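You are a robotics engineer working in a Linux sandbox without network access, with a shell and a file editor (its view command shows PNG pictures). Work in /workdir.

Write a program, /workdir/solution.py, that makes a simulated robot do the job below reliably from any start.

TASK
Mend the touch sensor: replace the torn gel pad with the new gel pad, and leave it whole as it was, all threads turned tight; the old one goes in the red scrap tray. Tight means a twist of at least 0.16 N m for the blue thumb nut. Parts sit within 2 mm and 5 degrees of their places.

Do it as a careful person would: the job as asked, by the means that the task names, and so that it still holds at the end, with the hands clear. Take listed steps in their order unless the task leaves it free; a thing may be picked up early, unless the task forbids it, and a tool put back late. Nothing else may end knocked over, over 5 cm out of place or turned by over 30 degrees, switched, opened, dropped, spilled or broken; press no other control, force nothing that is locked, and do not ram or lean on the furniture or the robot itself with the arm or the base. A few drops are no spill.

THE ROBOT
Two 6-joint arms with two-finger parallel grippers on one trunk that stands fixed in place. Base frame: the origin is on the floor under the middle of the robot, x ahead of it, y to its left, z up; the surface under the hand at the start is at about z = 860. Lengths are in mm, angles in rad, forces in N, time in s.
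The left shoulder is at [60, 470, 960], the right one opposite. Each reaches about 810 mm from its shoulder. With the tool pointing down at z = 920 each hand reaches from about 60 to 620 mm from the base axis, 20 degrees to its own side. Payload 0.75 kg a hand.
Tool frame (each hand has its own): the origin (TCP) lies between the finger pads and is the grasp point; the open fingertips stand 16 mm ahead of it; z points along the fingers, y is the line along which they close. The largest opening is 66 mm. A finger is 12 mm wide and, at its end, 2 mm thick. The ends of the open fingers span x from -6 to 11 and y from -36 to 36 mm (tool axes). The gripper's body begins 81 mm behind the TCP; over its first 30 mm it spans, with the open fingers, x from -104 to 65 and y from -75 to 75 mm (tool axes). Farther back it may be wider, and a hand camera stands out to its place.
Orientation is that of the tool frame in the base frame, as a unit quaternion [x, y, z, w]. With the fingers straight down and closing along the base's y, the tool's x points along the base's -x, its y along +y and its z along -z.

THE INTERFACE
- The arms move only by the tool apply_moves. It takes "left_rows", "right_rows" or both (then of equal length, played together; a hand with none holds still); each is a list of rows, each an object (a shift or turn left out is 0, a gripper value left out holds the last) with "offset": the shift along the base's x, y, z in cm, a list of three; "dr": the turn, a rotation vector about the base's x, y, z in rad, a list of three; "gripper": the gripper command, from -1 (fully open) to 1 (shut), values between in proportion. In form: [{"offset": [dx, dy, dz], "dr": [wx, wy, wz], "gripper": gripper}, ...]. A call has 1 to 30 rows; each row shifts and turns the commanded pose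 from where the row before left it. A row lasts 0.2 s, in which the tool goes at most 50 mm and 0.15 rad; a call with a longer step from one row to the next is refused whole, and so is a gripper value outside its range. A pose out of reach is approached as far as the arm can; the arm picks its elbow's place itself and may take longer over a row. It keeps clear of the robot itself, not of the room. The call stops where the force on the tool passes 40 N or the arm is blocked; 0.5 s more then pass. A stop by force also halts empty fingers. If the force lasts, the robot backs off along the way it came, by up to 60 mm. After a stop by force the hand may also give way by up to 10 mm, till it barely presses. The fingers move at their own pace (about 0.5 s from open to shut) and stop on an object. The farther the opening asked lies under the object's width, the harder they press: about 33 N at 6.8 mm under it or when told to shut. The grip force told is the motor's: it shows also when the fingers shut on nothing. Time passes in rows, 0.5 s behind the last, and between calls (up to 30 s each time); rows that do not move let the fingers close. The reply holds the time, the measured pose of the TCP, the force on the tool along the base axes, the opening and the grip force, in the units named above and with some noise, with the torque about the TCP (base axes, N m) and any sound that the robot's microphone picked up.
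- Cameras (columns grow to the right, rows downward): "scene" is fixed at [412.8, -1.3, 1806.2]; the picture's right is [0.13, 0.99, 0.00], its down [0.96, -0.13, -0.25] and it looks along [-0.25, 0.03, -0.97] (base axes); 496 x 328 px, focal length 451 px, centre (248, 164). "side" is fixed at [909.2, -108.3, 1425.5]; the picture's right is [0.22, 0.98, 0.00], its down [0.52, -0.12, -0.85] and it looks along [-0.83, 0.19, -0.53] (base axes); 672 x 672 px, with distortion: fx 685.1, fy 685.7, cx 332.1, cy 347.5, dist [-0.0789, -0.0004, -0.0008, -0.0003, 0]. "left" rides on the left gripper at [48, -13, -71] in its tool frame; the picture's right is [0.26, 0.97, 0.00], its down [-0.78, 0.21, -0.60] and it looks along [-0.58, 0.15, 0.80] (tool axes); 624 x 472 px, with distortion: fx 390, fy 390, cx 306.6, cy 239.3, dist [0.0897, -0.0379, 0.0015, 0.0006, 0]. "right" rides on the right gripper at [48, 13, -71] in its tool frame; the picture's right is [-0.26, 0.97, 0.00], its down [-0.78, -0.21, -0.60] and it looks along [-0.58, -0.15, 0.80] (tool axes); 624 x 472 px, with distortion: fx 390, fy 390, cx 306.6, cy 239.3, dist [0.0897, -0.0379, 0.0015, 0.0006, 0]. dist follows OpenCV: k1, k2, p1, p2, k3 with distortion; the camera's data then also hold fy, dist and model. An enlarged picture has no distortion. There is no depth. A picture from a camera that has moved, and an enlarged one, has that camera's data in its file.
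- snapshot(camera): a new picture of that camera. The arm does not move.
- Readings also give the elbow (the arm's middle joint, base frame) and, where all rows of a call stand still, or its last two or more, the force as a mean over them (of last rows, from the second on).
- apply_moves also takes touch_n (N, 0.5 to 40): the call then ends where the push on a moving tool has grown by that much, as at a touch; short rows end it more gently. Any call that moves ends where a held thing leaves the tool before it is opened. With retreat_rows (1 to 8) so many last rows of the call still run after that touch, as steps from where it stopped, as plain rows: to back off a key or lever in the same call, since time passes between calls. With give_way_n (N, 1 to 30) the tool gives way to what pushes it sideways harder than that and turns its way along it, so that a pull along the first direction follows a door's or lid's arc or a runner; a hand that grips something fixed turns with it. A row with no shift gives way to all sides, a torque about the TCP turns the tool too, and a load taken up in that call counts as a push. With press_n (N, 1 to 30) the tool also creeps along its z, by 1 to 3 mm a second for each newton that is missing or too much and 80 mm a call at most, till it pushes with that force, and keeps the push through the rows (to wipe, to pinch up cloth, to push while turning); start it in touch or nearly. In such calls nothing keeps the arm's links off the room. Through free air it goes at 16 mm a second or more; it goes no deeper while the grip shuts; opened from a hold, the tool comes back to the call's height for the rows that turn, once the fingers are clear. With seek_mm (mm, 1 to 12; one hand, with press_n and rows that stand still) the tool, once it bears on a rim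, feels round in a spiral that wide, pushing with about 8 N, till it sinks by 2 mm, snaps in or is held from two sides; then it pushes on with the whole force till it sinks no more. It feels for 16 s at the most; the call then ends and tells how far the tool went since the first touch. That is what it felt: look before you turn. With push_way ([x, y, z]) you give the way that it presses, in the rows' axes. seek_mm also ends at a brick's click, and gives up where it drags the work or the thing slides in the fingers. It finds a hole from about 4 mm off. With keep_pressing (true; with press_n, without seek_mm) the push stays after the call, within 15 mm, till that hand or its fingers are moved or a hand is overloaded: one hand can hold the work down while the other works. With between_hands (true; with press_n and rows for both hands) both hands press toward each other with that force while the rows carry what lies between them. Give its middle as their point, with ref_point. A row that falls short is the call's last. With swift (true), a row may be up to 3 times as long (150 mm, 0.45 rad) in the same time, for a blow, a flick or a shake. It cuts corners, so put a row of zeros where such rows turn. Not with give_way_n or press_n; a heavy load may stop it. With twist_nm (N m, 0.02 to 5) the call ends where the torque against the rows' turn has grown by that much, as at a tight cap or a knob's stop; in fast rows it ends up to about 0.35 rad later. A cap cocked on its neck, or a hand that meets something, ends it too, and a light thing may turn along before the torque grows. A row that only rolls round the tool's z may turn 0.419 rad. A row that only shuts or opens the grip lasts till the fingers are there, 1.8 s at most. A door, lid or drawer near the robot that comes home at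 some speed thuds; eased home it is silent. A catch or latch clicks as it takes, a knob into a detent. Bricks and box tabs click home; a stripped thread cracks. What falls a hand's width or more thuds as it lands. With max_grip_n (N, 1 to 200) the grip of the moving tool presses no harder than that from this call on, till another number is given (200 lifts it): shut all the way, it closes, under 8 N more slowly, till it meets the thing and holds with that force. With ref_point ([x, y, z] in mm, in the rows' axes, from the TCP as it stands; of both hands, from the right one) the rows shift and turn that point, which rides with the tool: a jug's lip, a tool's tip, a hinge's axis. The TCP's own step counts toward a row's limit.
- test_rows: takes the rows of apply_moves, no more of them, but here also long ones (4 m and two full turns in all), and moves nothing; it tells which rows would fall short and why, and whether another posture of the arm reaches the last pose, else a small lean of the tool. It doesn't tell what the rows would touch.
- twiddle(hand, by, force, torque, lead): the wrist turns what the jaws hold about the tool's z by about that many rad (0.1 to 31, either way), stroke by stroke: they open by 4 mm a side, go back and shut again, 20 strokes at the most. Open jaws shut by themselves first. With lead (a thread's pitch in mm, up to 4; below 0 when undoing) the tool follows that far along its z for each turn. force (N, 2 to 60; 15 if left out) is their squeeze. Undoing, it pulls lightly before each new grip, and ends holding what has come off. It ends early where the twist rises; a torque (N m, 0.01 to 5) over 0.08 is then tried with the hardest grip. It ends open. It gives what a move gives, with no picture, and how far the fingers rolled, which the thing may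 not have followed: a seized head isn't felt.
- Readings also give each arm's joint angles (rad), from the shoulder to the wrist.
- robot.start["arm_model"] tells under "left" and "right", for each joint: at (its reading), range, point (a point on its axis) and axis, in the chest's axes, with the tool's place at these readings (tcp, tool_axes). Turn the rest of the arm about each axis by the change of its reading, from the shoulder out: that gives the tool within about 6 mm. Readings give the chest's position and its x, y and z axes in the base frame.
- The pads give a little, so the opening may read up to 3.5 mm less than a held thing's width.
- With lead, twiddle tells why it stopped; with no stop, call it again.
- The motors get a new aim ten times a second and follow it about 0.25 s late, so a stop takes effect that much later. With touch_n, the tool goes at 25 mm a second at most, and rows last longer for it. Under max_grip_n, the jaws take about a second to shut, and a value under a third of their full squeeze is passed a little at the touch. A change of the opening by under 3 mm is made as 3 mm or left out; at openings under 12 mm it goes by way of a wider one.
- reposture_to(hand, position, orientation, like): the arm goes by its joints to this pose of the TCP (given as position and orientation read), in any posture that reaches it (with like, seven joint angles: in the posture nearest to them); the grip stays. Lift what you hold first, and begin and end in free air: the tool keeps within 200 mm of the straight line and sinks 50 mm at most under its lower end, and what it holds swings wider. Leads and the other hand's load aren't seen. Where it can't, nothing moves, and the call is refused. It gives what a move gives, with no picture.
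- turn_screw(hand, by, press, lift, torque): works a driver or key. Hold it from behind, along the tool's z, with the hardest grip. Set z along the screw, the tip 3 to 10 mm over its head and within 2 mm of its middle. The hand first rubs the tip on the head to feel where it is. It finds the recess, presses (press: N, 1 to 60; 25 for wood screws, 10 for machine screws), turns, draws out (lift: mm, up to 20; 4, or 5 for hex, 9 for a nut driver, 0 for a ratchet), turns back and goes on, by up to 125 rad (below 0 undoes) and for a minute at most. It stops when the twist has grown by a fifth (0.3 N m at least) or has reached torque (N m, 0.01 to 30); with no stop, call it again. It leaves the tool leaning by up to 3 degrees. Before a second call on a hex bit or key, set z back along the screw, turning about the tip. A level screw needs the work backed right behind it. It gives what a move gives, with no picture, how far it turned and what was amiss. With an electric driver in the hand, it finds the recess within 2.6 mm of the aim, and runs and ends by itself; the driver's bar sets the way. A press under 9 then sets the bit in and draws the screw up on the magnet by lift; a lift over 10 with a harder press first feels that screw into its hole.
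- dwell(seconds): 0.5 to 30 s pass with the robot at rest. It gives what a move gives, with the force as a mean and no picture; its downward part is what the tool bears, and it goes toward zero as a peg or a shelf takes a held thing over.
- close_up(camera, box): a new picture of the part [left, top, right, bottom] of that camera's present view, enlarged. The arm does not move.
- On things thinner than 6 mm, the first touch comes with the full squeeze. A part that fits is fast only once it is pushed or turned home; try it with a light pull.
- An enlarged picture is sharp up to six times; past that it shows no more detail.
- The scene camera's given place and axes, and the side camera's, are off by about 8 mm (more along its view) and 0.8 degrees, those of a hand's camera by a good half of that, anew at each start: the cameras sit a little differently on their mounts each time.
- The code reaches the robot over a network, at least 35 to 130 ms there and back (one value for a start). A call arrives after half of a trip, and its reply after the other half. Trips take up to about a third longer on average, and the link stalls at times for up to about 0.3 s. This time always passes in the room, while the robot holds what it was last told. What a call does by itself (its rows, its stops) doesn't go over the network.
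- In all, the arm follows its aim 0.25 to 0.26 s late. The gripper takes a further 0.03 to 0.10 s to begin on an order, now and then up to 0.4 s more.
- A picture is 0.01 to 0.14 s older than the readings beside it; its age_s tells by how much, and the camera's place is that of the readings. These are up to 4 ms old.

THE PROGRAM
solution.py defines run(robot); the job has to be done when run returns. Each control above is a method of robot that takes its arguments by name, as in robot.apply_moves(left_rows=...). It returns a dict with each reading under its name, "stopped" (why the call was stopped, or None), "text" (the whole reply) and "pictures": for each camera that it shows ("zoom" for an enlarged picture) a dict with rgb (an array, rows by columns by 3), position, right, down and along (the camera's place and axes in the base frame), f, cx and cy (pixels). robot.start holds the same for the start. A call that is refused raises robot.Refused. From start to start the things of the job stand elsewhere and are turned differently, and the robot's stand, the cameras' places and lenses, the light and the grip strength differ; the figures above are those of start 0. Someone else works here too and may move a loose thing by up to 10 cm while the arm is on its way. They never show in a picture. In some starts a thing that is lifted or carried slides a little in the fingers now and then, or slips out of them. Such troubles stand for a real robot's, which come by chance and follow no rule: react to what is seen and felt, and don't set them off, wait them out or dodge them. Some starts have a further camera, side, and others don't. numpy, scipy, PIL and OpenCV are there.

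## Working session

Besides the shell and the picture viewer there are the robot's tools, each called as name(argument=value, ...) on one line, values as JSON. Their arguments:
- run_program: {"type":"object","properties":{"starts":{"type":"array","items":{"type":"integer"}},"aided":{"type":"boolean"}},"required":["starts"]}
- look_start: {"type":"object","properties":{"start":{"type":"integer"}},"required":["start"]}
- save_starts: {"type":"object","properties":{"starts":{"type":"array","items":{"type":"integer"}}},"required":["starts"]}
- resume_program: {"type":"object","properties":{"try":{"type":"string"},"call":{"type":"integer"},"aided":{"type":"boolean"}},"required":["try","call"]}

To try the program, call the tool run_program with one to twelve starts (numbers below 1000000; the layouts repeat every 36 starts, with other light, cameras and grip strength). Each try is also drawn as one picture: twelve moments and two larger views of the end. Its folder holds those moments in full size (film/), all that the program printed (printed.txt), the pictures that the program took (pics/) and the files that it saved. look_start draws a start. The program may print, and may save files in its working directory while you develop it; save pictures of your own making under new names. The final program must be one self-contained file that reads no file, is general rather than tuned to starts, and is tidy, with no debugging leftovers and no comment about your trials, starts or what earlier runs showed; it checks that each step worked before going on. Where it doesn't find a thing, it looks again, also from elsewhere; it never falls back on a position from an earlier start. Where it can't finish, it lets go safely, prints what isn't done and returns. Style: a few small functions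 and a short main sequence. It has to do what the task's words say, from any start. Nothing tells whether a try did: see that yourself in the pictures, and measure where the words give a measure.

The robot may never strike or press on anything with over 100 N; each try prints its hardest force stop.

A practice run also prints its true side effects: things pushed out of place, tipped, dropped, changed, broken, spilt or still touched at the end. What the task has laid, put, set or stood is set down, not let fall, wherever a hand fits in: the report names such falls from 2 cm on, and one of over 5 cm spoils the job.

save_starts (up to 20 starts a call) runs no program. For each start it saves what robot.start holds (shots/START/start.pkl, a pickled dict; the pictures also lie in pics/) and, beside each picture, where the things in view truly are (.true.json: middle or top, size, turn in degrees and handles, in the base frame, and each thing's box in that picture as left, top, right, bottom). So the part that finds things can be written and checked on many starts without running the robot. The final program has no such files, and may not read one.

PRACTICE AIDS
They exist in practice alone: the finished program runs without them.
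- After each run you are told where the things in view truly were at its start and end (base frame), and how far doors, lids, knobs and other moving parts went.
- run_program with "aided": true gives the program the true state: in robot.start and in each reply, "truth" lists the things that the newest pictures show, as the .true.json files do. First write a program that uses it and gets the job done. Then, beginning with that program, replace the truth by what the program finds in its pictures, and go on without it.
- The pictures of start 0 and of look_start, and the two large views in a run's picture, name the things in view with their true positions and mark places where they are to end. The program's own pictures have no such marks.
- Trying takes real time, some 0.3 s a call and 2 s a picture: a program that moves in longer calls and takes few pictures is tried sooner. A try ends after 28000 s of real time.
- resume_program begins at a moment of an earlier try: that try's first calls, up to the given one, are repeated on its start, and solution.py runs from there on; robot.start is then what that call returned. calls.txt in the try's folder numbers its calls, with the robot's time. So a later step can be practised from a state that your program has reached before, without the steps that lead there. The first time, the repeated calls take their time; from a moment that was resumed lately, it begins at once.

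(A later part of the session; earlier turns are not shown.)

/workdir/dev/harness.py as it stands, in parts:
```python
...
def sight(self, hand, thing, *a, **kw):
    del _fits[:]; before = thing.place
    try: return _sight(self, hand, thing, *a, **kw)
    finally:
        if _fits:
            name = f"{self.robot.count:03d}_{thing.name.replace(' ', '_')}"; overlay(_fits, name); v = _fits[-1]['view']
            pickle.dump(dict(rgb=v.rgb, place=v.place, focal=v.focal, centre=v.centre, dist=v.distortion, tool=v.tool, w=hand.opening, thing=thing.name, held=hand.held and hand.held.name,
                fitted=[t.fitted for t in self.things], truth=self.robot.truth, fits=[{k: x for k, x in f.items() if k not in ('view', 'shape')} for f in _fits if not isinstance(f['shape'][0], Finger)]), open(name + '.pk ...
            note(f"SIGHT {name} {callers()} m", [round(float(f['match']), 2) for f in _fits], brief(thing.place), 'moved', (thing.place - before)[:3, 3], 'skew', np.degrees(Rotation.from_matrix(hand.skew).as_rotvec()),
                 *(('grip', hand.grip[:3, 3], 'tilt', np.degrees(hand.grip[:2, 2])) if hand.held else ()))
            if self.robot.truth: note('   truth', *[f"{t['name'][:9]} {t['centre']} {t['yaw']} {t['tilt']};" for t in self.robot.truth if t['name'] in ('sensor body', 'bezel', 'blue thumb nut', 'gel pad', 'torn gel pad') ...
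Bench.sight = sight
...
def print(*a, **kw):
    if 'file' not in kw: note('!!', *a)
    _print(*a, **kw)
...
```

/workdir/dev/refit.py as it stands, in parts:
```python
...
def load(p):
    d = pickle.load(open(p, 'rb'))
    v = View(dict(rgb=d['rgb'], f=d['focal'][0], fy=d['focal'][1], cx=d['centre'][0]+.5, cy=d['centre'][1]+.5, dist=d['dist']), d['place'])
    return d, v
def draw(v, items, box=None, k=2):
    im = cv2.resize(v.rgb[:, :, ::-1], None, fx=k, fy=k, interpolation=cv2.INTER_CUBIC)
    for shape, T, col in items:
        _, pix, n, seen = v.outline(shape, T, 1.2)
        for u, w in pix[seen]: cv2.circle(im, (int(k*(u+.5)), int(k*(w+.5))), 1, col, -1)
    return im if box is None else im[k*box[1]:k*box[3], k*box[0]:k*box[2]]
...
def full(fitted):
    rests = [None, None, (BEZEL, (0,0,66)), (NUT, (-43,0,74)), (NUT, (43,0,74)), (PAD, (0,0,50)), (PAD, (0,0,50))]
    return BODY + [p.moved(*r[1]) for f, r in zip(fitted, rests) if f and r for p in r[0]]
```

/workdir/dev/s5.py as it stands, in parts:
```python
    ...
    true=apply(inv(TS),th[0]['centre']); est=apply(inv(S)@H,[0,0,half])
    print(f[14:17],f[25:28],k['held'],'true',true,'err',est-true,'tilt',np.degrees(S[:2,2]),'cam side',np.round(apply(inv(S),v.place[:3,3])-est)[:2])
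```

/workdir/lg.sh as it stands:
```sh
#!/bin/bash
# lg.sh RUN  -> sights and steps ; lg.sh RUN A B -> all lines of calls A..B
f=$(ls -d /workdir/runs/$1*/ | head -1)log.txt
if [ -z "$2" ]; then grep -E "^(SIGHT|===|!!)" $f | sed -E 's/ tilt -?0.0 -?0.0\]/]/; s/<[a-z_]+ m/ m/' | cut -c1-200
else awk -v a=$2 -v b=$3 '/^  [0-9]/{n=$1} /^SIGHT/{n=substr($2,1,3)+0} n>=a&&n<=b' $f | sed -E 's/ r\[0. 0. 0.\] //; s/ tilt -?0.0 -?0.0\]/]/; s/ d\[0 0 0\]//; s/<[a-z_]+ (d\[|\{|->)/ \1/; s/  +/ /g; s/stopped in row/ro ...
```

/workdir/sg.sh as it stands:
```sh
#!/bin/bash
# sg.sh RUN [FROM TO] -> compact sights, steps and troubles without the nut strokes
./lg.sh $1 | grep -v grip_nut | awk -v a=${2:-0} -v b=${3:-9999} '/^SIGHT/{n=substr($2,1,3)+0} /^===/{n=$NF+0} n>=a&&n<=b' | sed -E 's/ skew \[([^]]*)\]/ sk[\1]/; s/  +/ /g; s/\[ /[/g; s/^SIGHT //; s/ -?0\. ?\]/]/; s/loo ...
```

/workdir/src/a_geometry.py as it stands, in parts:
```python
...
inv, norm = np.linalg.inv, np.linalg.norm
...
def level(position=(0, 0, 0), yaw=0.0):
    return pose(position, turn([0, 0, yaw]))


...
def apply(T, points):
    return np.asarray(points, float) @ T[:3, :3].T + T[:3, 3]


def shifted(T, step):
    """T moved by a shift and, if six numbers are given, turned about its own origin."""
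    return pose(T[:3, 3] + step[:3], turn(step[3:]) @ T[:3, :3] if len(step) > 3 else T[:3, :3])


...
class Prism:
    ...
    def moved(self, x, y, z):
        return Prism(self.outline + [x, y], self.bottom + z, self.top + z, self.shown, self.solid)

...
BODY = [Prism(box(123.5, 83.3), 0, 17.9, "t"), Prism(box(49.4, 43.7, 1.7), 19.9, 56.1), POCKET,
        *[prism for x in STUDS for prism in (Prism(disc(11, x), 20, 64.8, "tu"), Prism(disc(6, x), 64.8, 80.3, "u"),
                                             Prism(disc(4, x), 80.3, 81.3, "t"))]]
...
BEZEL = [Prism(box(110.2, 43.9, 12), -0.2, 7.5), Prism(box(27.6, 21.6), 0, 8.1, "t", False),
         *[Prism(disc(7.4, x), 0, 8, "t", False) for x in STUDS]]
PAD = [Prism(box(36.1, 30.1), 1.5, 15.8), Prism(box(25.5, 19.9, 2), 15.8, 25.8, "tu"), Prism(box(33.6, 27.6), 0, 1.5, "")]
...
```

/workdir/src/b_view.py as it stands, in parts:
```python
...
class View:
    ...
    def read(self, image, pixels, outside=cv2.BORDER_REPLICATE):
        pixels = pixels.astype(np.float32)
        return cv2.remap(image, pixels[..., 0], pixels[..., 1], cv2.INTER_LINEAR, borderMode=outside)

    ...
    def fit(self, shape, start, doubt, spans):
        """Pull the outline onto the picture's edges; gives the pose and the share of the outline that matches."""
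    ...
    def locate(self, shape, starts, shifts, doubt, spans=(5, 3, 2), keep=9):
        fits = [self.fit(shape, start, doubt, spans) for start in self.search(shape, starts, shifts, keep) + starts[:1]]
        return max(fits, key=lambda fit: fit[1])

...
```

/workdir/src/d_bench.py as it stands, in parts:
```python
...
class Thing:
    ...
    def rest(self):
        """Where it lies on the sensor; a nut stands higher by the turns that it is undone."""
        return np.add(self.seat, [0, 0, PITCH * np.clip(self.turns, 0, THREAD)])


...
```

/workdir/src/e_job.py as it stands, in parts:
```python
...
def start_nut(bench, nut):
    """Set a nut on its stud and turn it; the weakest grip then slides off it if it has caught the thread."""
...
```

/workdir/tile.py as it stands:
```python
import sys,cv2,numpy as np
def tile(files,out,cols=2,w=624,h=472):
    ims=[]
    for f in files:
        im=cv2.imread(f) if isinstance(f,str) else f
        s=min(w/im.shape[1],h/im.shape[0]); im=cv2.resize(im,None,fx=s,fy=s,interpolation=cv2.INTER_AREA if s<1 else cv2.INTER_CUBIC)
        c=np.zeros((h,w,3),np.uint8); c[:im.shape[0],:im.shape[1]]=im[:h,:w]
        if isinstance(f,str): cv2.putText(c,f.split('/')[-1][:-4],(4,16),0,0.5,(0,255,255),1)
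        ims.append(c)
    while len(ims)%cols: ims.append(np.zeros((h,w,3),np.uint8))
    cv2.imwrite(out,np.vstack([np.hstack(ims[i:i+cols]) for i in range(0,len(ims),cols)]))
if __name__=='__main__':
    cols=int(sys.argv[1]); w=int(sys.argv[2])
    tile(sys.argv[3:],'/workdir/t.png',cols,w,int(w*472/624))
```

```bash
cd /workdir && grep -nE "^!! (Trouble|Not)|^===" runs/034_start124/log.txt | cut -c1-100 | tail -14 | head -3; ./sg.sh 034_start124 500 720 | cut -c1-170 | head -50
```

```text
530:=== STEP 5 fit the new pad (call 477)
555:!! Trouble: TEST DROP new pad at [480.8 222.6 141.1]
610:=== STEP 6 put the bezel on (call 545)
505_new_pad look<hunt m [0.74, 0.93, 0.93, 0.93, 0.94, 0.61, 0.95] [485.1 222.2 1.4 yaw -83.2] moved [4.3 -0.4 1.4] sk[1.1 0.7]
!! cpu 15.6 before jaws<rr<take
509_new_pad look<rr m [1.0] [480.4 222.7 1.8 yaw -83.0] moved [-4.7 0.5 0.4] sk[1.1 0.7]
514_new_pad rr<take m [0.96] [483.3 221.7 1.1 yaw -83.1] moved [2.9 -1. -0.7] sk[1.1 0.7]
524_sensor look<offer m [0.83, 0.93] [404.4 141.7 1.7 yaw 150.5] moved [1.9 -1.2 -0.3] sk[0.9 1.5] grip [-1. 0.1 25.9] tilt [-1.5 -1. ]
528_sensor offer<fit m [0.77, 1.0] [402.7 143.2 2.2 yaw 150.5] moved [-1.7 1.5 0.5] sk[1.1 0.7] grip [-0.9 0. 26. ] tilt [-1.8 -0.6]
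535_sensor offer<fit m [0.77, 0.96] [402.7 143.0 2.1 yaw 150.5] moved [-0. -0.2 -0.1] sk[1.2 0.7] grip [-0.8 0. 26. ] tilt [-1.9 -0.7]
545_sensor check_seat<check_seat m [0.85] [403.5 143.8 1.8 yaw 150.4] moved [0.8 0.8 -0.3] sk[1.4 0.8]
545_seat new pad m 0.75 0.83 off [0. -0.4 0.3] tilt [1.2 0.8]
=== STEP 6 put the bezel on (call 545)
550_bezel look<rr m [0.99] [419.5 347.3 -1.1 yaw -19.6] moved [-2.2 -0.2 -0.9] sk[1.4 0.8]
555_bezel rr<take m [0.99] [422.1 347.9 -0.2 yaw -19.6] moved [2.5 0.7 0.8] sk[1.4 0.8]
566_sensor look<offer m [0.95, 0.89] [405.5 141.3 1.3 yaw 150.5] moved [1.9 -2.5 -0.5] sk[1. 1.2] grip [0. -0. 16.9] tilt [-1.8 -1.1]
570_sensor offer<fit m [0.98, 0.99] [404.2 143.5 0.8 yaw 150.6] moved [-1.3 2.2 -0.5] sk[1.3 1.3] grip [-0.1 0.1 17.1] tilt [-1.5 -0.3]
577_sensor offer<fit m [0.97, 0.79] [402.8 143.5 0.8 yaw 150.5] moved [-1.3 0.1] sk[1.3 1.3 -0. ] grip [-0.2 0.1 17.2] tilt [-1.7 -0.1]
587_sensor check_seat<check_seat m [0.89] [403.4 144.2 2.0 yaw 150.2] moved [0.6 0.6 1.2] sk[1.6 0.6]
587_seat bezel m 0.91 0.95 off [-0. -0.1 -0.2] tilt [-0.4 0.6]
=== STEP 7 screw the nuts on tight (call 587)
592_nut look<rr m [0.98] [397.1 272.7 -2.0 yaw -35.7] moved [-0.2 1. -2.4] sk[1.6 0.6]
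597_nut rr<take m [0.97] [399.0 272.2 -0.2 yaw -32.5] moved [1.9 -0.5 1.8] sk[1.6 0.6]
608_sensor look<offer m [0.99, 0.82] [403.4 143.3 2.8 yaw 150.5] moved [-0. -0.8 0.9] sk[1.2 2.4] grip [-1. 0.2 19.9] tilt [-1.5 -0.3]
611_sensor offer<start_nut m [0.89, 0.65] [398.8 141.5 3.8 yaw 149.6] moved [-4.6 -1.8 0.9] sk[1.5 2.6] grip [-0.9 0.3 19.9] tilt [-2. -0.4]
618_sensor offer<start_nut m [0.92, 0.64] [398.7 140.9 3.8 yaw 149.6] moved [-0. -0.6] sk[1.5 2.6 -0. ] grip [-0.9 0.3 19.9] tilt [-2.2 -0.6]
!! Trouble: the nut has not caught the thread
633_sensor look<offer m [0.97, 0.84] [403.2 143.8 2.8 yaw 150.5] moved [4.5 2.9 -1. ] sk[1.2 2.5] grip [-4. 0.1 20. ] tilt [-1.8 -0.3]
!! Trouble: the nut has slid in the fingers
647_nut set_down<park m [1.0] [429.4 255.8 0.4 yaw -27.5] moved [-0.7 1.4] sk[1.2 2.5 -0. ]
652_nut look<rr m [0.88] [430.1 256.1 -0.4 yaw -27.1] moved [0.7 0.3 -0.7] sk[1.2 2.5]
657_nut rr<take m [0.99] [428.8 255.6 -0.5 yaw -24.1] moved [-1.3 -0.5 -0.1] sk[1.2 2.5]
668_sensor look<offer m [0.97, 0.83] [403.9 143.1 2.5 yaw 150.4] moved [0.7 -0.8 -0.3] sk[1.3 2.2] grip [-1.7 0.1 20.3] tilt [-2.5 -0.3]
671_sensor offer<start_nut m [0.83, 0.66] [399.7 140.8 3.8 yaw 149.6] moved [-4.2 -2.3 1.2] sk[1.3 2.8] grip [-1.5 0.1 20.1] tilt [-3. -0.3]
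676_sensor offer<start_nut m [0.86, 0.62] [398.7 141.1 3.8 yaw 149.4] moved [-1. 0.3] sk[1.3 2.8 -0. ] grip [-1.3 0.1 19.9] tilt [-3.5 -0.6]
!! Trouble: the nut has not caught the thread
690_sensor look<offer m [0.99, 0.83] [403.2 143.8 2.6 yaw 150.5] moved [4.5 2.7 -1.2] sk[1.2 2.4] grip [-1.4 0.1 19.8] tilt [-3.3 -0.4]
693_sensor offer<start_nut m [0.89, 0.68] [399.5 141.4 3.3 yaw 149.3] moved [-3.7 -2.4 0.7] sk[1.5 2.6] grip [-1.4 0.1 20. ] tilt [-3.4 -0.2]
698_sensor offer<start_nut m [0.93, 0.65] [398.8 141.1 3.3 yaw 149.5] moved [-0.7 -0.3] sk[1.5 2.6 -0. ] grip [-1.3 0. 19.8] tilt [-3.8 -0. ]
!! Trouble: the nut has not caught the thread
714_sensor look<offer m [0.97, 0.83] [403.3 143.7 2.7 yaw 150.5] moved [4.5 2.5 -0.7] sk[1.2 2.5] grip [-1.5 0.1 19.8] tilt [-3.2 -0.1]
717_sensor offer<start_nut m [0.89, 0.68] [398.8 141.3 3.5 yaw 149.6] moved [-4.5 -2.3 0.8] sk[1.4 2.6] grip [-1.4 0.1 19.9] tilt [-3.4 -0.2]
```

```bash
cd /workdir && ./lg.sh 034_start124 609 628 200 | cut -c1-170; ./sg.sh 034_start124 720 880 | grep "start_nut\|Trouble" | cut -c1-150; python3 tile.py 2 800 runs/034_start124/611_sensor.jpg runs/034_start124/618_sensor.jpg
```

```text
 609 t838 l roll<travel d[0. 0. 0.] r[ 1.9 5.3 184.7] -> p[446.7 149.4 134.4] z[-0.4 0.7] q1.82 f[-5.5 4.4 -1.9] tz0.03 w20.8 g33.1 stops so far: 1, the hardest at 43 N
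 610 t840 l move<travel d[ -6.5 -28.6 -18.7] r[ 0.3 -2.8 -4.4] -> p[440.1 119.3 117.3] z[2.3 0.9] q1.81 f[-2.9 2.6 -0.9] tz0.02 w20.8 g32.9 stops so far: 1, the hardest a
SIGHT 611_sensor offer<start_nut<screw_on m [0.89, 0.65] [398.8 141.5 3.8 yaw 149.6] moved [-4.6 -1.8 0.9] skew [ 1.5 2.6 -0. ] grip [-0.9 0.3 19.9] tilt [-2. -0.4]
 truth sensor bo [404.0, 145.0, 900.0] -33.0 0; gel pad [404.0, 145.0, 923.0] -33.0 0; bezel [404.0, 146.0, 930.0] -33.0 0; blue thum [354.0, 303.0, 866.0] -63.0 0; blue 
 612 t841 l offer<start_nut d[0. 0. 0.] r[ 0. 0. -0.8] -> p[440.3 119.2 115.4] z[2.1 1.1] q1.80 f[-5.8 5.6 -0.9] tz-0.02 w20.8 g33.3 stops so far: 1, the hardest at 43 N
 613 t841 l glide<offer d[-3.6 -1.2 -6.9] -> p[438.1 117.9 104.3] z[2. 1.4] q1.80 f[ 2.6 -2.8 0.7] tz-0.03 w20.8 g33.7 stops so far: 1, the hardest at 43 N
 614 t842 l glide<offer d[-2. -0.3 0. ] -> p[435.9 117.4 100.8] z[1.7 1.6] q1.80 f[ 4.6 -4.7 0.9] tz0.02 w20.8 g32.8 stops so far: 1, the hardest at 43 N
 615 t843 l glide<offer d[-0.5 0.1 0. ] -> p[435.9 117.4 100.8] z[1.7 1.6] q1.80 f[ 4.5 -4.8 1.2] tz0.00 w20.8 g33.0 stops so far: 1, the hardest at 43 N
 616 t844 l glide<offer d[-0.5 0.1 0. ] -> p[435.4 118.3 99.9] z[1.5 1.8] q1.80 f[ 5.5 -5.1 1.8] tz0.00 w20.8 g33.0 stops so far: 1, the hardest at 43 N
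 617 t844 l glide<offer d[-0.1 -0.6 0. ] -> p[434.8 117.6 99.7] z[1.7 1.7] q1.81 f[ 5.2 -4.7 0.6] tz0.00 w20.8 g32.8 stops so far: 1, the hardest at 43 N
SIGHT 618_sensor offer<start_nut<screw_on m [0.92, 0.64] [398.7 140.9 3.8 yaw 149.6] moved [-0. -0.6 0. ] skew [ 1.5 2.6 -0. ] grip [-0.9 0.3 19.9] tilt [-2.2 -0.6]
 truth sensor bo [404.0, 145.0, 900.0] -33.0 0; gel pad [404.0, 145.0, 923.0] -33.0 0; bezel [404.0, 146.0, 930.0] -33.0 0; blue thum [354.0, 303.0, 866.0] -63.0 0; blue 
 619 t847 l offer<start_nut d[0. 0. 0.] r[0. 0. 0.1] -> p[434.5 117.6 100. ] z[1.7 1.7] q1.81 f[ 3.9 -4.5 0.1] tz0.02 w20.8 g33.3 stops so far: 1, the hardest at 43 N
 620 t848 l glide<offer d[ 0.6 -0.7 -4.4] -> p[434.9 117.2 96.8] z[1.7 1.6] q1.81 f[ 4.3 -4. 0.5] tz0.00 w20.8 g32.6 stops so far: 1, the hardest at 43 N
 621 t849 l glide<offer d[ 0.3 -0.4 -4. ] -> p[435.4 116.6 95.2] z[1.9 1.6] q1.81 f[ 3.7 -4.2 0.7] tz-0.01 w20.8 g32.8 stops so far: 1, the hardest at 43 N
 622 t850 l glide<offer d[ 0. 0. -4.] -> p[435.1 116.4 90.9] z[1.9 1.6] q1.81 f[ 4.2 -3.6 0.7] tz-0.01 w20.8 g33.0 stops so far: 1, the hardest at 43 N
 623 t851 l touch_down<start_nut d[ 0. 0. -21.3]{'touch_n': 5} -> p[435. 116.5 85.5] z[2. 1.3] q1.81 f[-1.5 0.4 1.2] tz0.00 w20.8 g33.3 stops so far: 1, the hardest at 43
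 624 t856 l roll<stroke d[ 0. 0. -5.] r[ 9.5 -6.4 -266.8] -> p[434.4 118. 85.6] z[-0.3 0.2] q-2.86 f[-5.5 4.8 0.6] tz0.03 w20.8 g33.0 stops so far: 1, the hardest at 43 N
 625 t858 l jaws<shut_on<start_nut{'max_grip_n': 2} -> p[434.8 117.6 85.5] z[-0.2 0.2] q-2.87 f[0.3 0.3 4.5] tz0.02 w21.8 g4.3 stops so far: 1, the hardest at 43 N
 626 t859 l back_off<start_nut d[ 0. 0. 29.] -> p[434. 118.2 111.5] z[-0.4 0.3] q-2.87 f[-4.5 4. -1.8] tz-0.01 w21.8 g3.9 stops so far: 1, the hardest at 43 N
 627 t860 l jaws<shut_on<start_nut{'max_grip_n': 200} -> p[433.9 118. 112. ] z[-0.5 0.2] q-2.87 f[-4.3 4.4 -1.5] tz0.00 w19.8 g33.6 stops so far: 1, the hardest at 43 N
!! Trouble: the nut has not caught the thread
721_sensor offer<start_nut m [0.92, 0.66] [398.8 141.0 3.5 yaw 149.5] moved [-0. -0.3 0.1] sk[1.4 2.6] grip [-1.3 0.1 19.8] tilt [-3.5 -0.3]
!! Trouble: the nut has not caught the thread
738_sensor offer<start_nut m [0.88, 0.67] [398.8 141.5 3.4 yaw 149.5] moved [-4.3 -2.2 0.5] sk[1.5 2.6] grip [-1.5 0.1 19.9] tilt [-3.2 -0.2]
742_sensor offer<start_nut m [0.9, 0.62] [398.4 140.3 3.3 yaw 149.6] moved [-0.4 -1.1] sk[1.5 2.6 -0. ] grip [-1.4 0.1 19.8] tilt [-3.1 -0.3]
!! Trouble: the nut has not caught the thread
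759_sensor offer<start_nut m [0.92, 0.66] [398.7 141.5 3.7 yaw 149.5] moved [-4.4 -2.4 0.7] sk[1.5 2.6] grip [-1.7 0.2 18.6] tilt [-2.4 -0.2]
767_sensor offer<start_nut m [0.92, 0.65] [398.9 141.1 3.7 yaw 149.6] moved [0.2 -0.4] sk[1.5 2.6 -0. ] grip [-1.6 0.1 18.5] tilt [-2.8 -0.2]
802_sensor offer<start_nut m [0.87, 0.76] [401.5 143.8 1.5 yaw 150.8] moved [-0.7 1.8 -0.9] sk[0.6 1.6] grip [-2.3 -0. 20.3] tilt [0. -0.3]
808_sensor offer<start_nut m [0.89, 0.83] [401.6 143.6 1.4 yaw 150.9] moved [0. -0.3 -0.1] sk[0.6 1.6] grip [-2.2 -0. 20.2] tilt [-0.2 -0.4]
!! Trouble: the nut has not caught the thread
827_sensor offer<start_nut m [0.94, 0.76] [401.4 144.0 1.4 yaw 150.7] moved [-0.1 1.3 -1.7] sk[0.6 1.6] grip [-2.5 -0. 19.9] tilt [-0. -0.3]
841_sensor offer<start_nut m [0.93, 0.83] [401.6 143.7 1.4 yaw 150.9] moved [0.2 -0.3] sk[0.6 1.6 -0. ] grip [-2.6 -0. 20. ] tilt [0.1 -0.2]
!! Trouble: the nut has not caught the thread
860_sensor offer<start_nut m [0.88, 0.77] [401.1 144.0 1.1 yaw 150.6] moved [-0.5 1.2 -1.9] sk[0.7 1.8] grip [-2. -0.1 18.3] tilt [-2.7 0.7]
866_sensor offer<start_nut m [0.87, 0.82] [401.9 143.9 1.0 yaw 150.8] moved [0.8 -0.1] sk[0.7 1.8 -0. ] grip [-1.9 -0.1 18.2] tilt [-3.1 0.7]
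```

View /workdir/t.png

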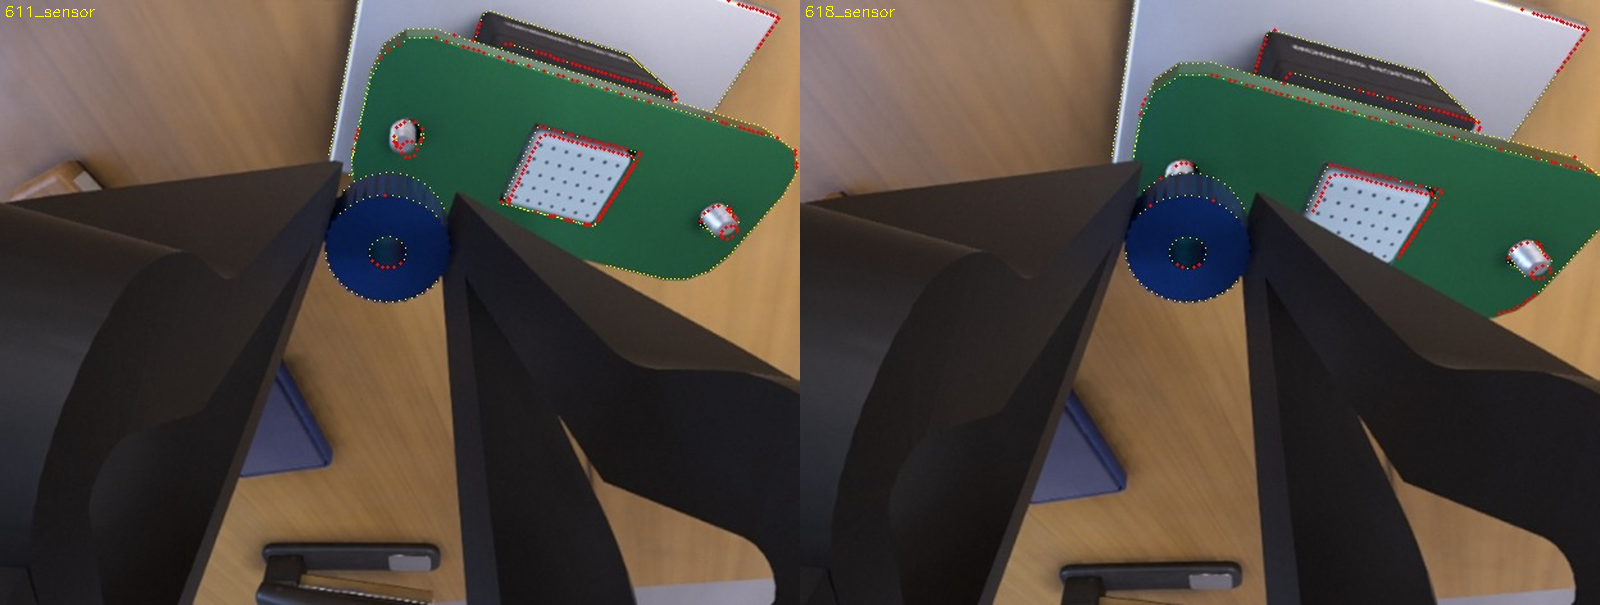

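```bash
cd /workdir && cat > /tmp/u16.py <<'E'
exec(open('/workdir/dev/refit.py').read())
for n in ('611','671','717','802','860'):
    d,v=load(f'runs/034_start124/{n}_sensor.pkl'); f=d['fits'][1]; v.place=f['place']; v.free=f['free']; shape=full(d['fitted'])
    print(n,'was',round(f['match'],2),np.degrees(f['T'][:2,2]),f['T'][:3,3], 'mount',(inv(d['tool'])@d['place'])[:3,3])
    for doubt,spans in (([4,4,4,.012,.012,.06],(5,3,2)),([4,4,4,.012,.012,.06],(8,5,3,2)),([4,4,4,.03,.03,.06],(5,3,2)),([4,4,4,.03,.03,.06],(8,5,3,2)),([6,6,6,.04,.04,.06],(8,5,5,3,2)),([15,15,15,.06,.06,.08],(12,8,5,3,2))):
        T,m=v.locate(shape,f['starts'],f['shifts'],doubt,spans)
        print('   ',doubt[3],spans,round(m,2),np.degrees(T[:2,2]),'stud',apply(T,[[43,0,81],[-43,0,81]]).ravel())
E
python3 /tmp/u16.py
```

```text
611 was 0.65 [0.1 0.3] [398.5 140.8 863.7] mount [ 42.6 -10.6 -68.3]
    0.012 (5, 3, 2) 0.65 [0.1 0.3] stud [361.6 163.  944.7 435.8 119.5 944.8]
    0.012 (8, 5, 3, 2) 0.66 [0.1 0.3] stud [361.6 163.  944.7 435.8 119.5 944.8]
    0.03 (5, 3, 2) 0.64 [0.1 0.4] stud [361.6 163.  944.7 435.8 119.5 944.8]
    0.03 (8, 5, 3, 2) 0.66 [0.1 0.3] stud [361.6 163.  944.6 435.8 119.5 944.8]
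    0.04 (8, 5, 5, 3, 2) 0.66 [0.1 0.4] stud [361.6 163.  944.6 435.8 119.5 944.8]
    0.06 (12, 8, 5, 3, 2) 0.66 [0.1 0.3] stud [361.6 163.  944.6 435.8 119.5 944.8]
671 was 0.66 [-0.5  0.4] [400.7 139.8 863.3] mount [ 42.3 -11.2 -68.4]
    0.012 (5, 3, 2) 0.66 [-0.5  0.4] stud [362.9 162.2 943.8 437.1 118.7 944.7]
    0.012 (8, 5, 3, 2) 0.66 [-0.4  0.4] stud [363.  162.2 943.8 437.1 118.7 944.7]
    0.03 (5, 3, 2) 0.67 [-0.5  0.4] stud [362.9 162.2 943.8 437.1 118.7 944.8]
    0.03 (8, 5, 3, 2) 0.66 [-0.5  0.5] stud [363.  162.3 943.8 437.1 118.7 944.7]
    0.04 (8, 5, 5, 3, 2) 0.67 [-0.5  0.5] stud [363.  162.3 943.8 437.1 118.7 944.7]
    0.06 (12, 8, 5, 3, 2) 0.58 [0.4 0.1] stud [363.8 161.5 943.9 438.4 118.7 943.5]
717 was 0.68 [0.  0.2] [398.7 140.8 863.4] mount [ 42.4 -10.6 -68.4]
    0.012 (5, 3, 2) 0.68 [0.  0.2] stud [361.7 162.9 944.3 435.9 119.4 944.4]
    0.012 (8, 5, 3, 2) 0.68 [0.1 0.2] stud [361.7 163.  944.3 435.9 119.4 944.4]
    0.03 (5, 3, 2) 0.69 [0.1 0.2] stud [361.7 162.9 944.3 435.9 119.4 944.4]
    0.03 (8, 5, 3, 2) 0.68 [0.1 0.3] stud [361.7 163.  944.3 435.9 119.4 944.4]
    0.04 (8, 5, 5, 3, 2) 0.67 [0.1 0.3] stud [361.7 163.  944.3 435.9 119.4 944.4]
    0.06 (12, 8, 5, 3, 2) 0.64 [0.2 0.4] stud [361.8 163.1 944.3 435.9 119.5 944.4]
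802 was 0.76 [ 0.8 -0.2] [399.8 144.2 860.9] mount [ 42.4  -9.6 -68.6]
    0.012 (5, 3, 2) 0.74 [ 0.9 -0.2] stud [363.3 165.  942.  438.5 123.3 940.8]
    0.012 (8, 5, 3, 2) 0.74 [ 0.9 -0.2] stud [363.3 165.  942.1 438.5 123.3 940.8]
    0.03 (5, 3, 2) 0.75 [ 0.9 -0.2] stud [363.4 165.  942.  438.6 123.3 940.6]
    0.03 (8, 5, 3, 2) 0.75 [ 0.9 -0.2] stud [363.4 165.  942.  438.6 123.3 940.6]
    0.04 (8, 5, 5, 3, 2) 0.75 [ 1.  -0.2] stud [363.4 165.  942.  438.6 123.3 940.6]
    0.06 (12, 8, 5, 3, 2) 0.75 [ 0.9 -0.2] stud [363.4 165.  942.  438.6 123.3 940.6]
860 was 0.77 [ 1.  -0.4] [399.  144.8 860.4] mount [ 42.3  -9.3 -68.7]
    0.012 (5, 3, 2) 0.73 [ 1.  -0.5] stud [362.8 165.5 941.8 437.8 123.5 940.1]
    0.012 (8, 5, 3, 2) 0.74 [ 1.  -0.4] stud [362.8 165.5 941.9 437.8 123.4 940.3]
    0.03 (5, 3, 2) 0.74 [ 1.  -0.6] stud [362.8 165.4 941.8 437.9 123.5 940. ]
    0.03 (8, 5, 3, 2) 0.74 [ 1.  -0.5] stud [362.8 165.4 941.9 437.9 123.5 940.1]
    0.04 (8, 5, 5, 3, 2) 0.74 [ 1.1 -0.6] stud [362.9 165.4 941.8 438.  123.6 939.9]
    0.06 (12, 8, 5, 3, 2) 0.74 [ 1.1 -0.6] stud [362.9 165.4 941.8 438.  123.5 939.9]
```

```bash
cd /workdir && cat > /tmp/u17.py <<'E'
exec(open('/workdir/dev/refit.py').read())
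d,v=load(f'runs/034_start124/611_sensor.pkl'); f=d['fits'][1]; v.place=f['place']; v.free=f['free']; shape=full(d['fitted'])
print(d['fitted'], d['focal'], d['centre'], d['dist'])
ims=[draw(v,[(shape,f['T'],(0,255,255))],(240,0,624,240),4)]
for name,sh in (('bezel',[p.moved(0,0,66) for p in BEZEL]),('window+studs',[BEZEL[1].moved(0,0,66)]+[p for p in BODY[3:] if p.top>70]+[PAD[1].moved(0,0,50)]),('all',shape)):
    best=max((v.fit(sh,shifted(f['T'],np.r_[np.random.randn(3)*2,np.random.randn(3)*.03]),[8,8,8,.08,.08,.06],(8,5,3,2)) for _ in range(60)),key=lambda x:x[1]); T,m=best
    print(name,round(m,2),np.degrees(T[:2,2]),'stud',apply(T,[[43,0,81],[-43,0,81]]).ravel())
ims.append(draw(v,[(shape,T,(0,255,255))],(240,0,624,240),4))
cv2.imwrite('t.png',cv2.resize(np.vstack(ims),None,fx=.75,fy=.75,interpolation=cv2.INTER_AREA))
E
python3 /tmp/u17.py
```

```text
[False, False, True, False, False, False, True] [390. 390.] [306.1 238.8] [ 0.1 -0.   0.   0.   0. ]
bezel 0.79 [ 0.2 -0.3] stud [361.6 163.1 944.5 435.7 119.5 944.1]
window+studs 0.7 [ 1.8 -0.2] stud [362.6 161.4 945.7 437.2 118.7 943.2]
all 0.67 [0.1 0.3] stud [361.6 163.  944.6 435.8 119.5 944.8]
```

View /workdir/t.png

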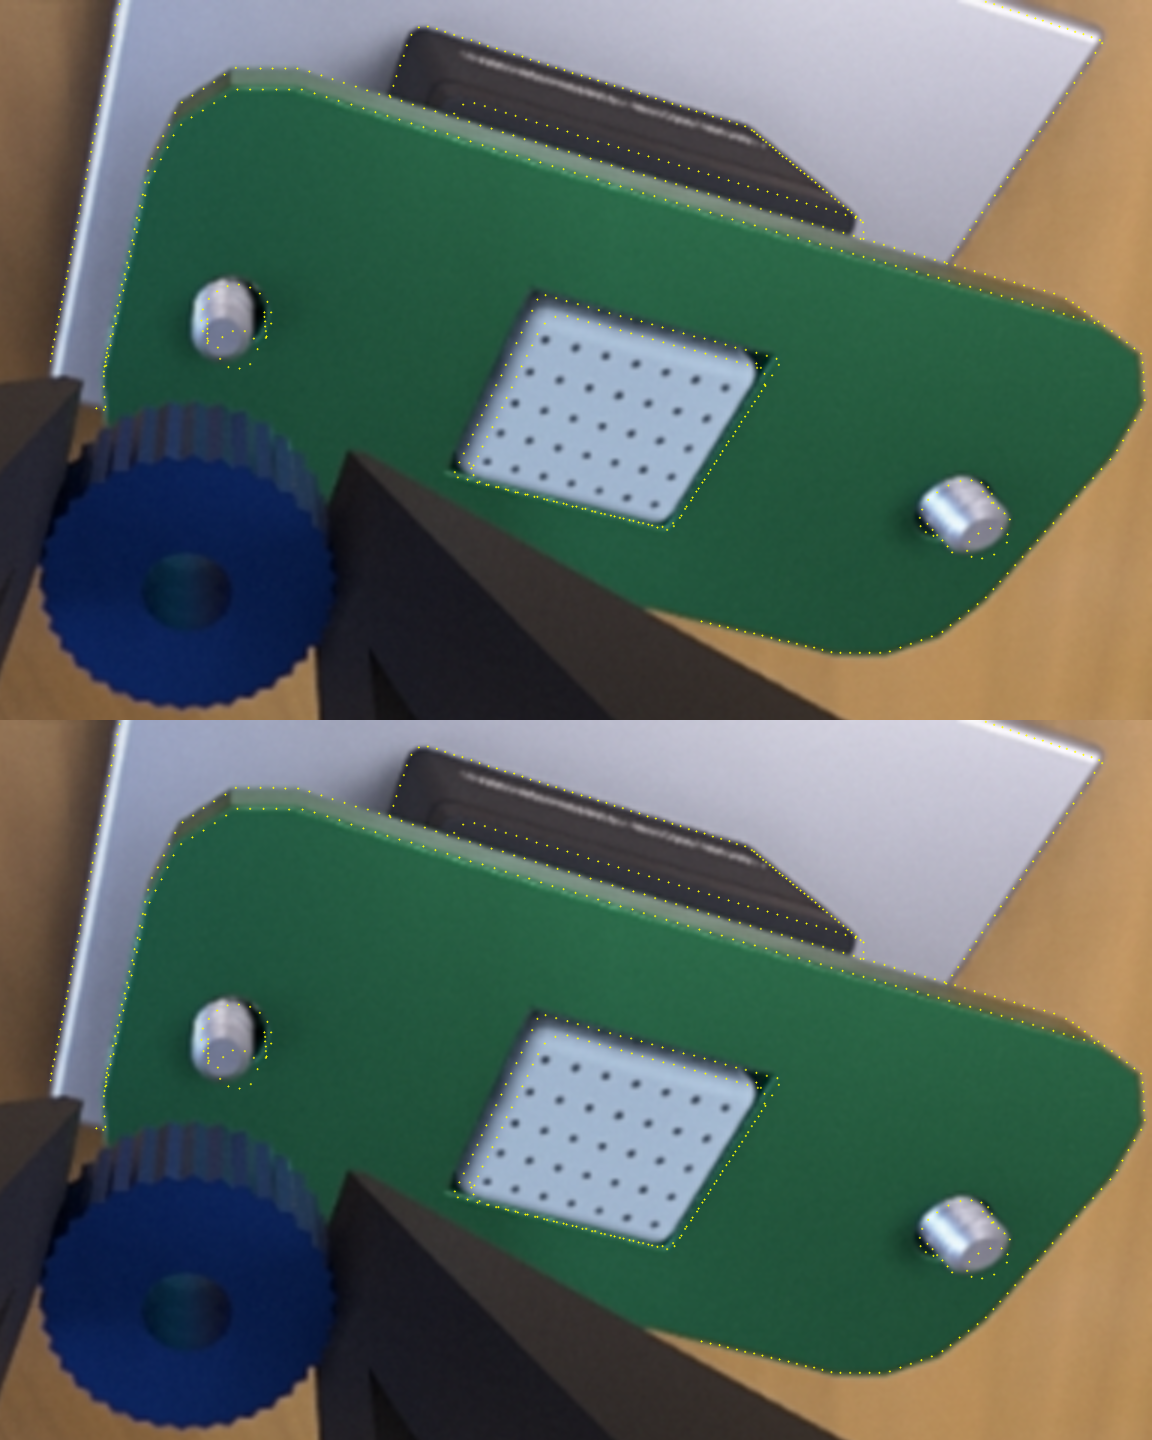

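```bash
cd /workdir && cat > /tmp/u18.py <<'E'
exec(open('/workdir/dev/refit.py').read())
import re
for p in sorted(glob.glob('runs/034_start*/[0-9]*_sensor.pkl')):
    d,v=load(p)
    if d['held']!='nut' or len(d['fits'])<2 or abs(d['fits'][1]['shifts']).max()>3.1: continue
    N,S=d['fits'][0]['T'],d['fits'][1]['T']; mid=apply(N,[0,0,6.5])
    s=[t for t in d['truth'] if t['name']=='sensor body'][0]; n=max((t for t in d['truth'] if t['name']=='blue thumb nut'),key=lambda t:t['centre'][2]); b=[t for t in d['truth'] if t['name']=='bezel'][0]
    St=level(np.subtract(s['centre'],[0,0,40.5]),np.radians(s['yaw']))
    if St[:3,0]@S[:3,0]<0: St=St@level(yaw=np.pi)
    est=apply(inv(S),mid); tru=apply(inv(St),n['centre'])
    log=open(p.rsplit('/',1)[0]+'/log.txt').read(); i=log.index('SIGHT '+p[-14:-4] if p[-15]=='/' else 'SIGHT '+p[-15:-4]); rest=log[i:]; j=rest.index('back_off<start_nut'); ok='not caught' not in '\n'.join(rest[j:].split('\n')[:4])
    td=re.findall(r'touch_down<start_nut.*?p\[([^\]]*)\] z\[([^\]]*)\]',rest[:j])[-1]; pos=np.array(td[0].split(),float)+[0,0,876]
    land=apply(inv(S),N[:3,3]+pos-d['tool'][:3,3])
    print(p[14:-11],'OK ' if ok else 'BAD','est-true',est-tru,'landed',land*[1,1,1]-[43*np.sign(land[0]),0,0],'tilt est',np.degrees((inv(S)@N)[:2,2]),'true',n['tilt'],f"m {d['fits'][0]['match']:.2f} {d['fits'][1]['match']:.2f}")
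E
python3 /tmp/u18.py
```

```text
124/618 BAD est-true [-2.1 -0.4 -3.9] landed [ 0.2  0.3 77.9] tilt est [-2.3  2.3] true 2 m 0.92 0.64
124/676 BAD est-true [-2.5 -1.  -3.1] landed [-0.3  0.  78.2] tilt est [-2.5  1.4] true 1 m 0.86 0.62
124/698 BAD est-true [-2.  -0.5 -3.3] landed [ 0.9 -0.  78.7] tilt est [-1.   2.2] true 2 m 0.93 0.65
124/721 BAD est-true [-2.4 -0.3 -3.5] landed [ 0.4  0.6 78.1] tilt est [-1.7  2.3] true 3 m 0.92 0.66
124/742 BAD est-true [-2.1 -0.5 -3.4] landed [ 0.3  0.1 78.1] tilt est [-1.7  2.7] true 3 m 0.90 0.62
124/767 OK  est-true [-2.  -1.  -3.5] landed [-1.3 -0.3 77.2] tilt est [-1.2  1.9] true 2 m 0.92 0.65
124/808 BAD est-true [-0.6 -0.8 -1.2] landed [ 0.4  0.4 80.6] tilt est [-0.8 -1.4] true 0 m 0.89 0.83
124/841 BAD est-true [-1.4 -1.4 -0.6] landed [-0.2  0.2 80.7] tilt est [-0.5 -0.9] true 1 m 0.93 0.83
124/866 OK  est-true [-1.3 -1.2 -0.5] landed [-0.4 -1.  79.5] tilt est [-0.2 -1.9] true 2 m 0.87 0.82
140/666 OK  est-true [-1.2 -1.  -0.9] landed [-0.5 -0.6 80.4] tilt est [-6.5  0.3] true 6 m 1.00 0.74
140/713 OK  est-true [-0.3 -0.7 -0.3] landed [ 0.   0.5 80.3] tilt est [-0.8 -2. ] true 2 m 0.97 0.87
144/522 OK  est-true [ 0.6 -1.2 -0.8] landed [ 0.8 -0.3 79.3] tilt est [-2.2  0.4] true 2 m 0.99 0.79
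144/592 OK  est-true [ 0.4 -0.5 -0.7] landed [ 0.3 -0.3 78.8] tilt est [ 0.4 -3.9] true 5 m 1.00 0.79
150/844 OK  est-true [ 0.6 -0.3 -0.4] landed [ 0.5  0.3 80.2] tilt est [-0.9 -1.5] true 1 m 1.00 0.68
150/888 OK  est-true [-1.4 -0.6 -0.5] landed [-1.6 -0.5 79.9] tilt est [0.4 0.7] true 2 m 1.00 0.76
152/477 OK  est-true [-0.5 -1.7 -2.4] landed [-0.8  0.  77.8] tilt est [ 0.2 -1.6] true 1 m 1.00 0.62
152/514 OK  est-true [-1.1 -1.3 -1.4] landed [-1.  -0.1 78.9] tilt est [ 0.9 -2.4] true 2 m 1.00 0.81
```

```bash
cd /workdir && cat > /tmp/u19.py <<'E'
exec(open('/workdir/dev/refit.py').read())
import collections
E=collections.defaultdict(list)
for p in sorted(glob.glob('runs/03[34]_start*/[0-9]*_sensor.pkl')):
    d,v=load(p)
    if not d['held'] or len(d['fits'])<2 or abs(d['fits'][1]['shifts']).max()>13 or d['fits'][1]['match']<.5: continue
    name,h={'nut':('blue thumb nut',6.5),'bezel':('bezel',4),'new pad':('gel pad',13.3)}.get(d['held'],(0,0))
    if not name: continue
    N,S=d['fits'][0]['T'],d['fits'][1]['T']; mid=apply(N,[0,0,h])
    s=[t for t in d['truth'] if t['name']=='sensor body'][0]; n=max((t for t in d['truth'] if t['name']==name),key=lambda t:t['centre'][2])
    St=level([*s['centre'][:2],860],np.radians(s['yaw']))
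    if St[:3,0]@S[:3,0]<0: St=St@level(yaw=np.pi)
    e=apply(inv(S),mid)-apply(inv(St),n['centre']); e=d['tool'][:3,:3].T@S[:3,:3]@e
    side=np.sign((inv(d['tool'])@S)[1,3])*(d['held']=='nut'); hand=np.sign((inv(d['tool'])@d['place'])[1,3])
    if norm(e)<8: E[d['held'],side,p[5:17],hand].append(e)
for k in sorted(E):
    if k[0]=='nut': print(k[1:],len(E[k]),np.mean(E[k],0))
for part in ('nut','bezel','new pad'):
  for side in ((-1,1) if part=='nut' else (0,)):
    a=np.array([np.mean(x,0) for k,x in E.items() if k[:2]==(part,side)]); print(part,side,len(a),'median',np.median(a,0),'sd',a.std(0))
E
python3 /tmp/u19.py | sed 's/np.float64//g'
```

```text
((-1.0), '033_start134', (-1.0)) 2 [-1.6 -0.4  0. ]
((-1.0), '033_start140', (-1.0)) 2 [ 0.8 -0.   0.8]
((-1.0), '033_start143', (-1.0)) 2 [0.2 0.5 0.2]
((-1.0), '033_start147', (-1.0)) 2 [-1.1  1.3 -0.1]
((-1.0), '034_start124', (-1.0)) 6 [-1.  -1.4  0.1]
((-1.0), '034_start140', (-1.0)) 2 [-0.7 -0.7 -0.4]
((-1.0), '034_start144', (-1.0)) 2 [-0.5  0.   0.3]
((-1.0), '034_start150', (1.0)) 2 [ 0.7 -0.9 -0.1]
((-1.0), '034_start152', (1.0)) 2 [-1.1 -1.3  0.9]
((1.0), '033_start134', (-1.0)) 2 [-0.3  1.   0.5]
((1.0), '033_start140', (-1.0)) 2 [-0.4  0.  -0.1]
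((1.0), '033_start143', (-1.0)) 4 [ 1.2 -0.  -0.1]
((1.0), '033_start147', (-1.0)) 2 [-1.2  0.9 -0. ]
((1.0), '034_start124', (-1.0)) 12 [-0.2 -2.3  2.9]
((1.0), '034_start140', (-1.0)) 2 [-1.5 -1.4  0.5]
((1.0), '034_start144', (-1.0)) 2 [-1.3  0.8  0.4]
((1.0), '034_start150', (1.0)) 2 [ 0.5  1.3 -0.4]
((1.0), '034_start152', (1.0)) 2 [-1.7 -0.4  1.6]
nut -1 9 median [-0.7 -0.4  0.1] sd [0.8 0.8 0.4]
nut 1 9 median [-0.4  0.   0.4] sd [0.9 1.1 1. ]
bezel 0 9 median [ 0.3 -0.1  1. ] sd [0.4 0.3 0.9]
new pad 0 12 median [-0.  -0.3  0. ] sd [0.4 0.4 0.3]
```

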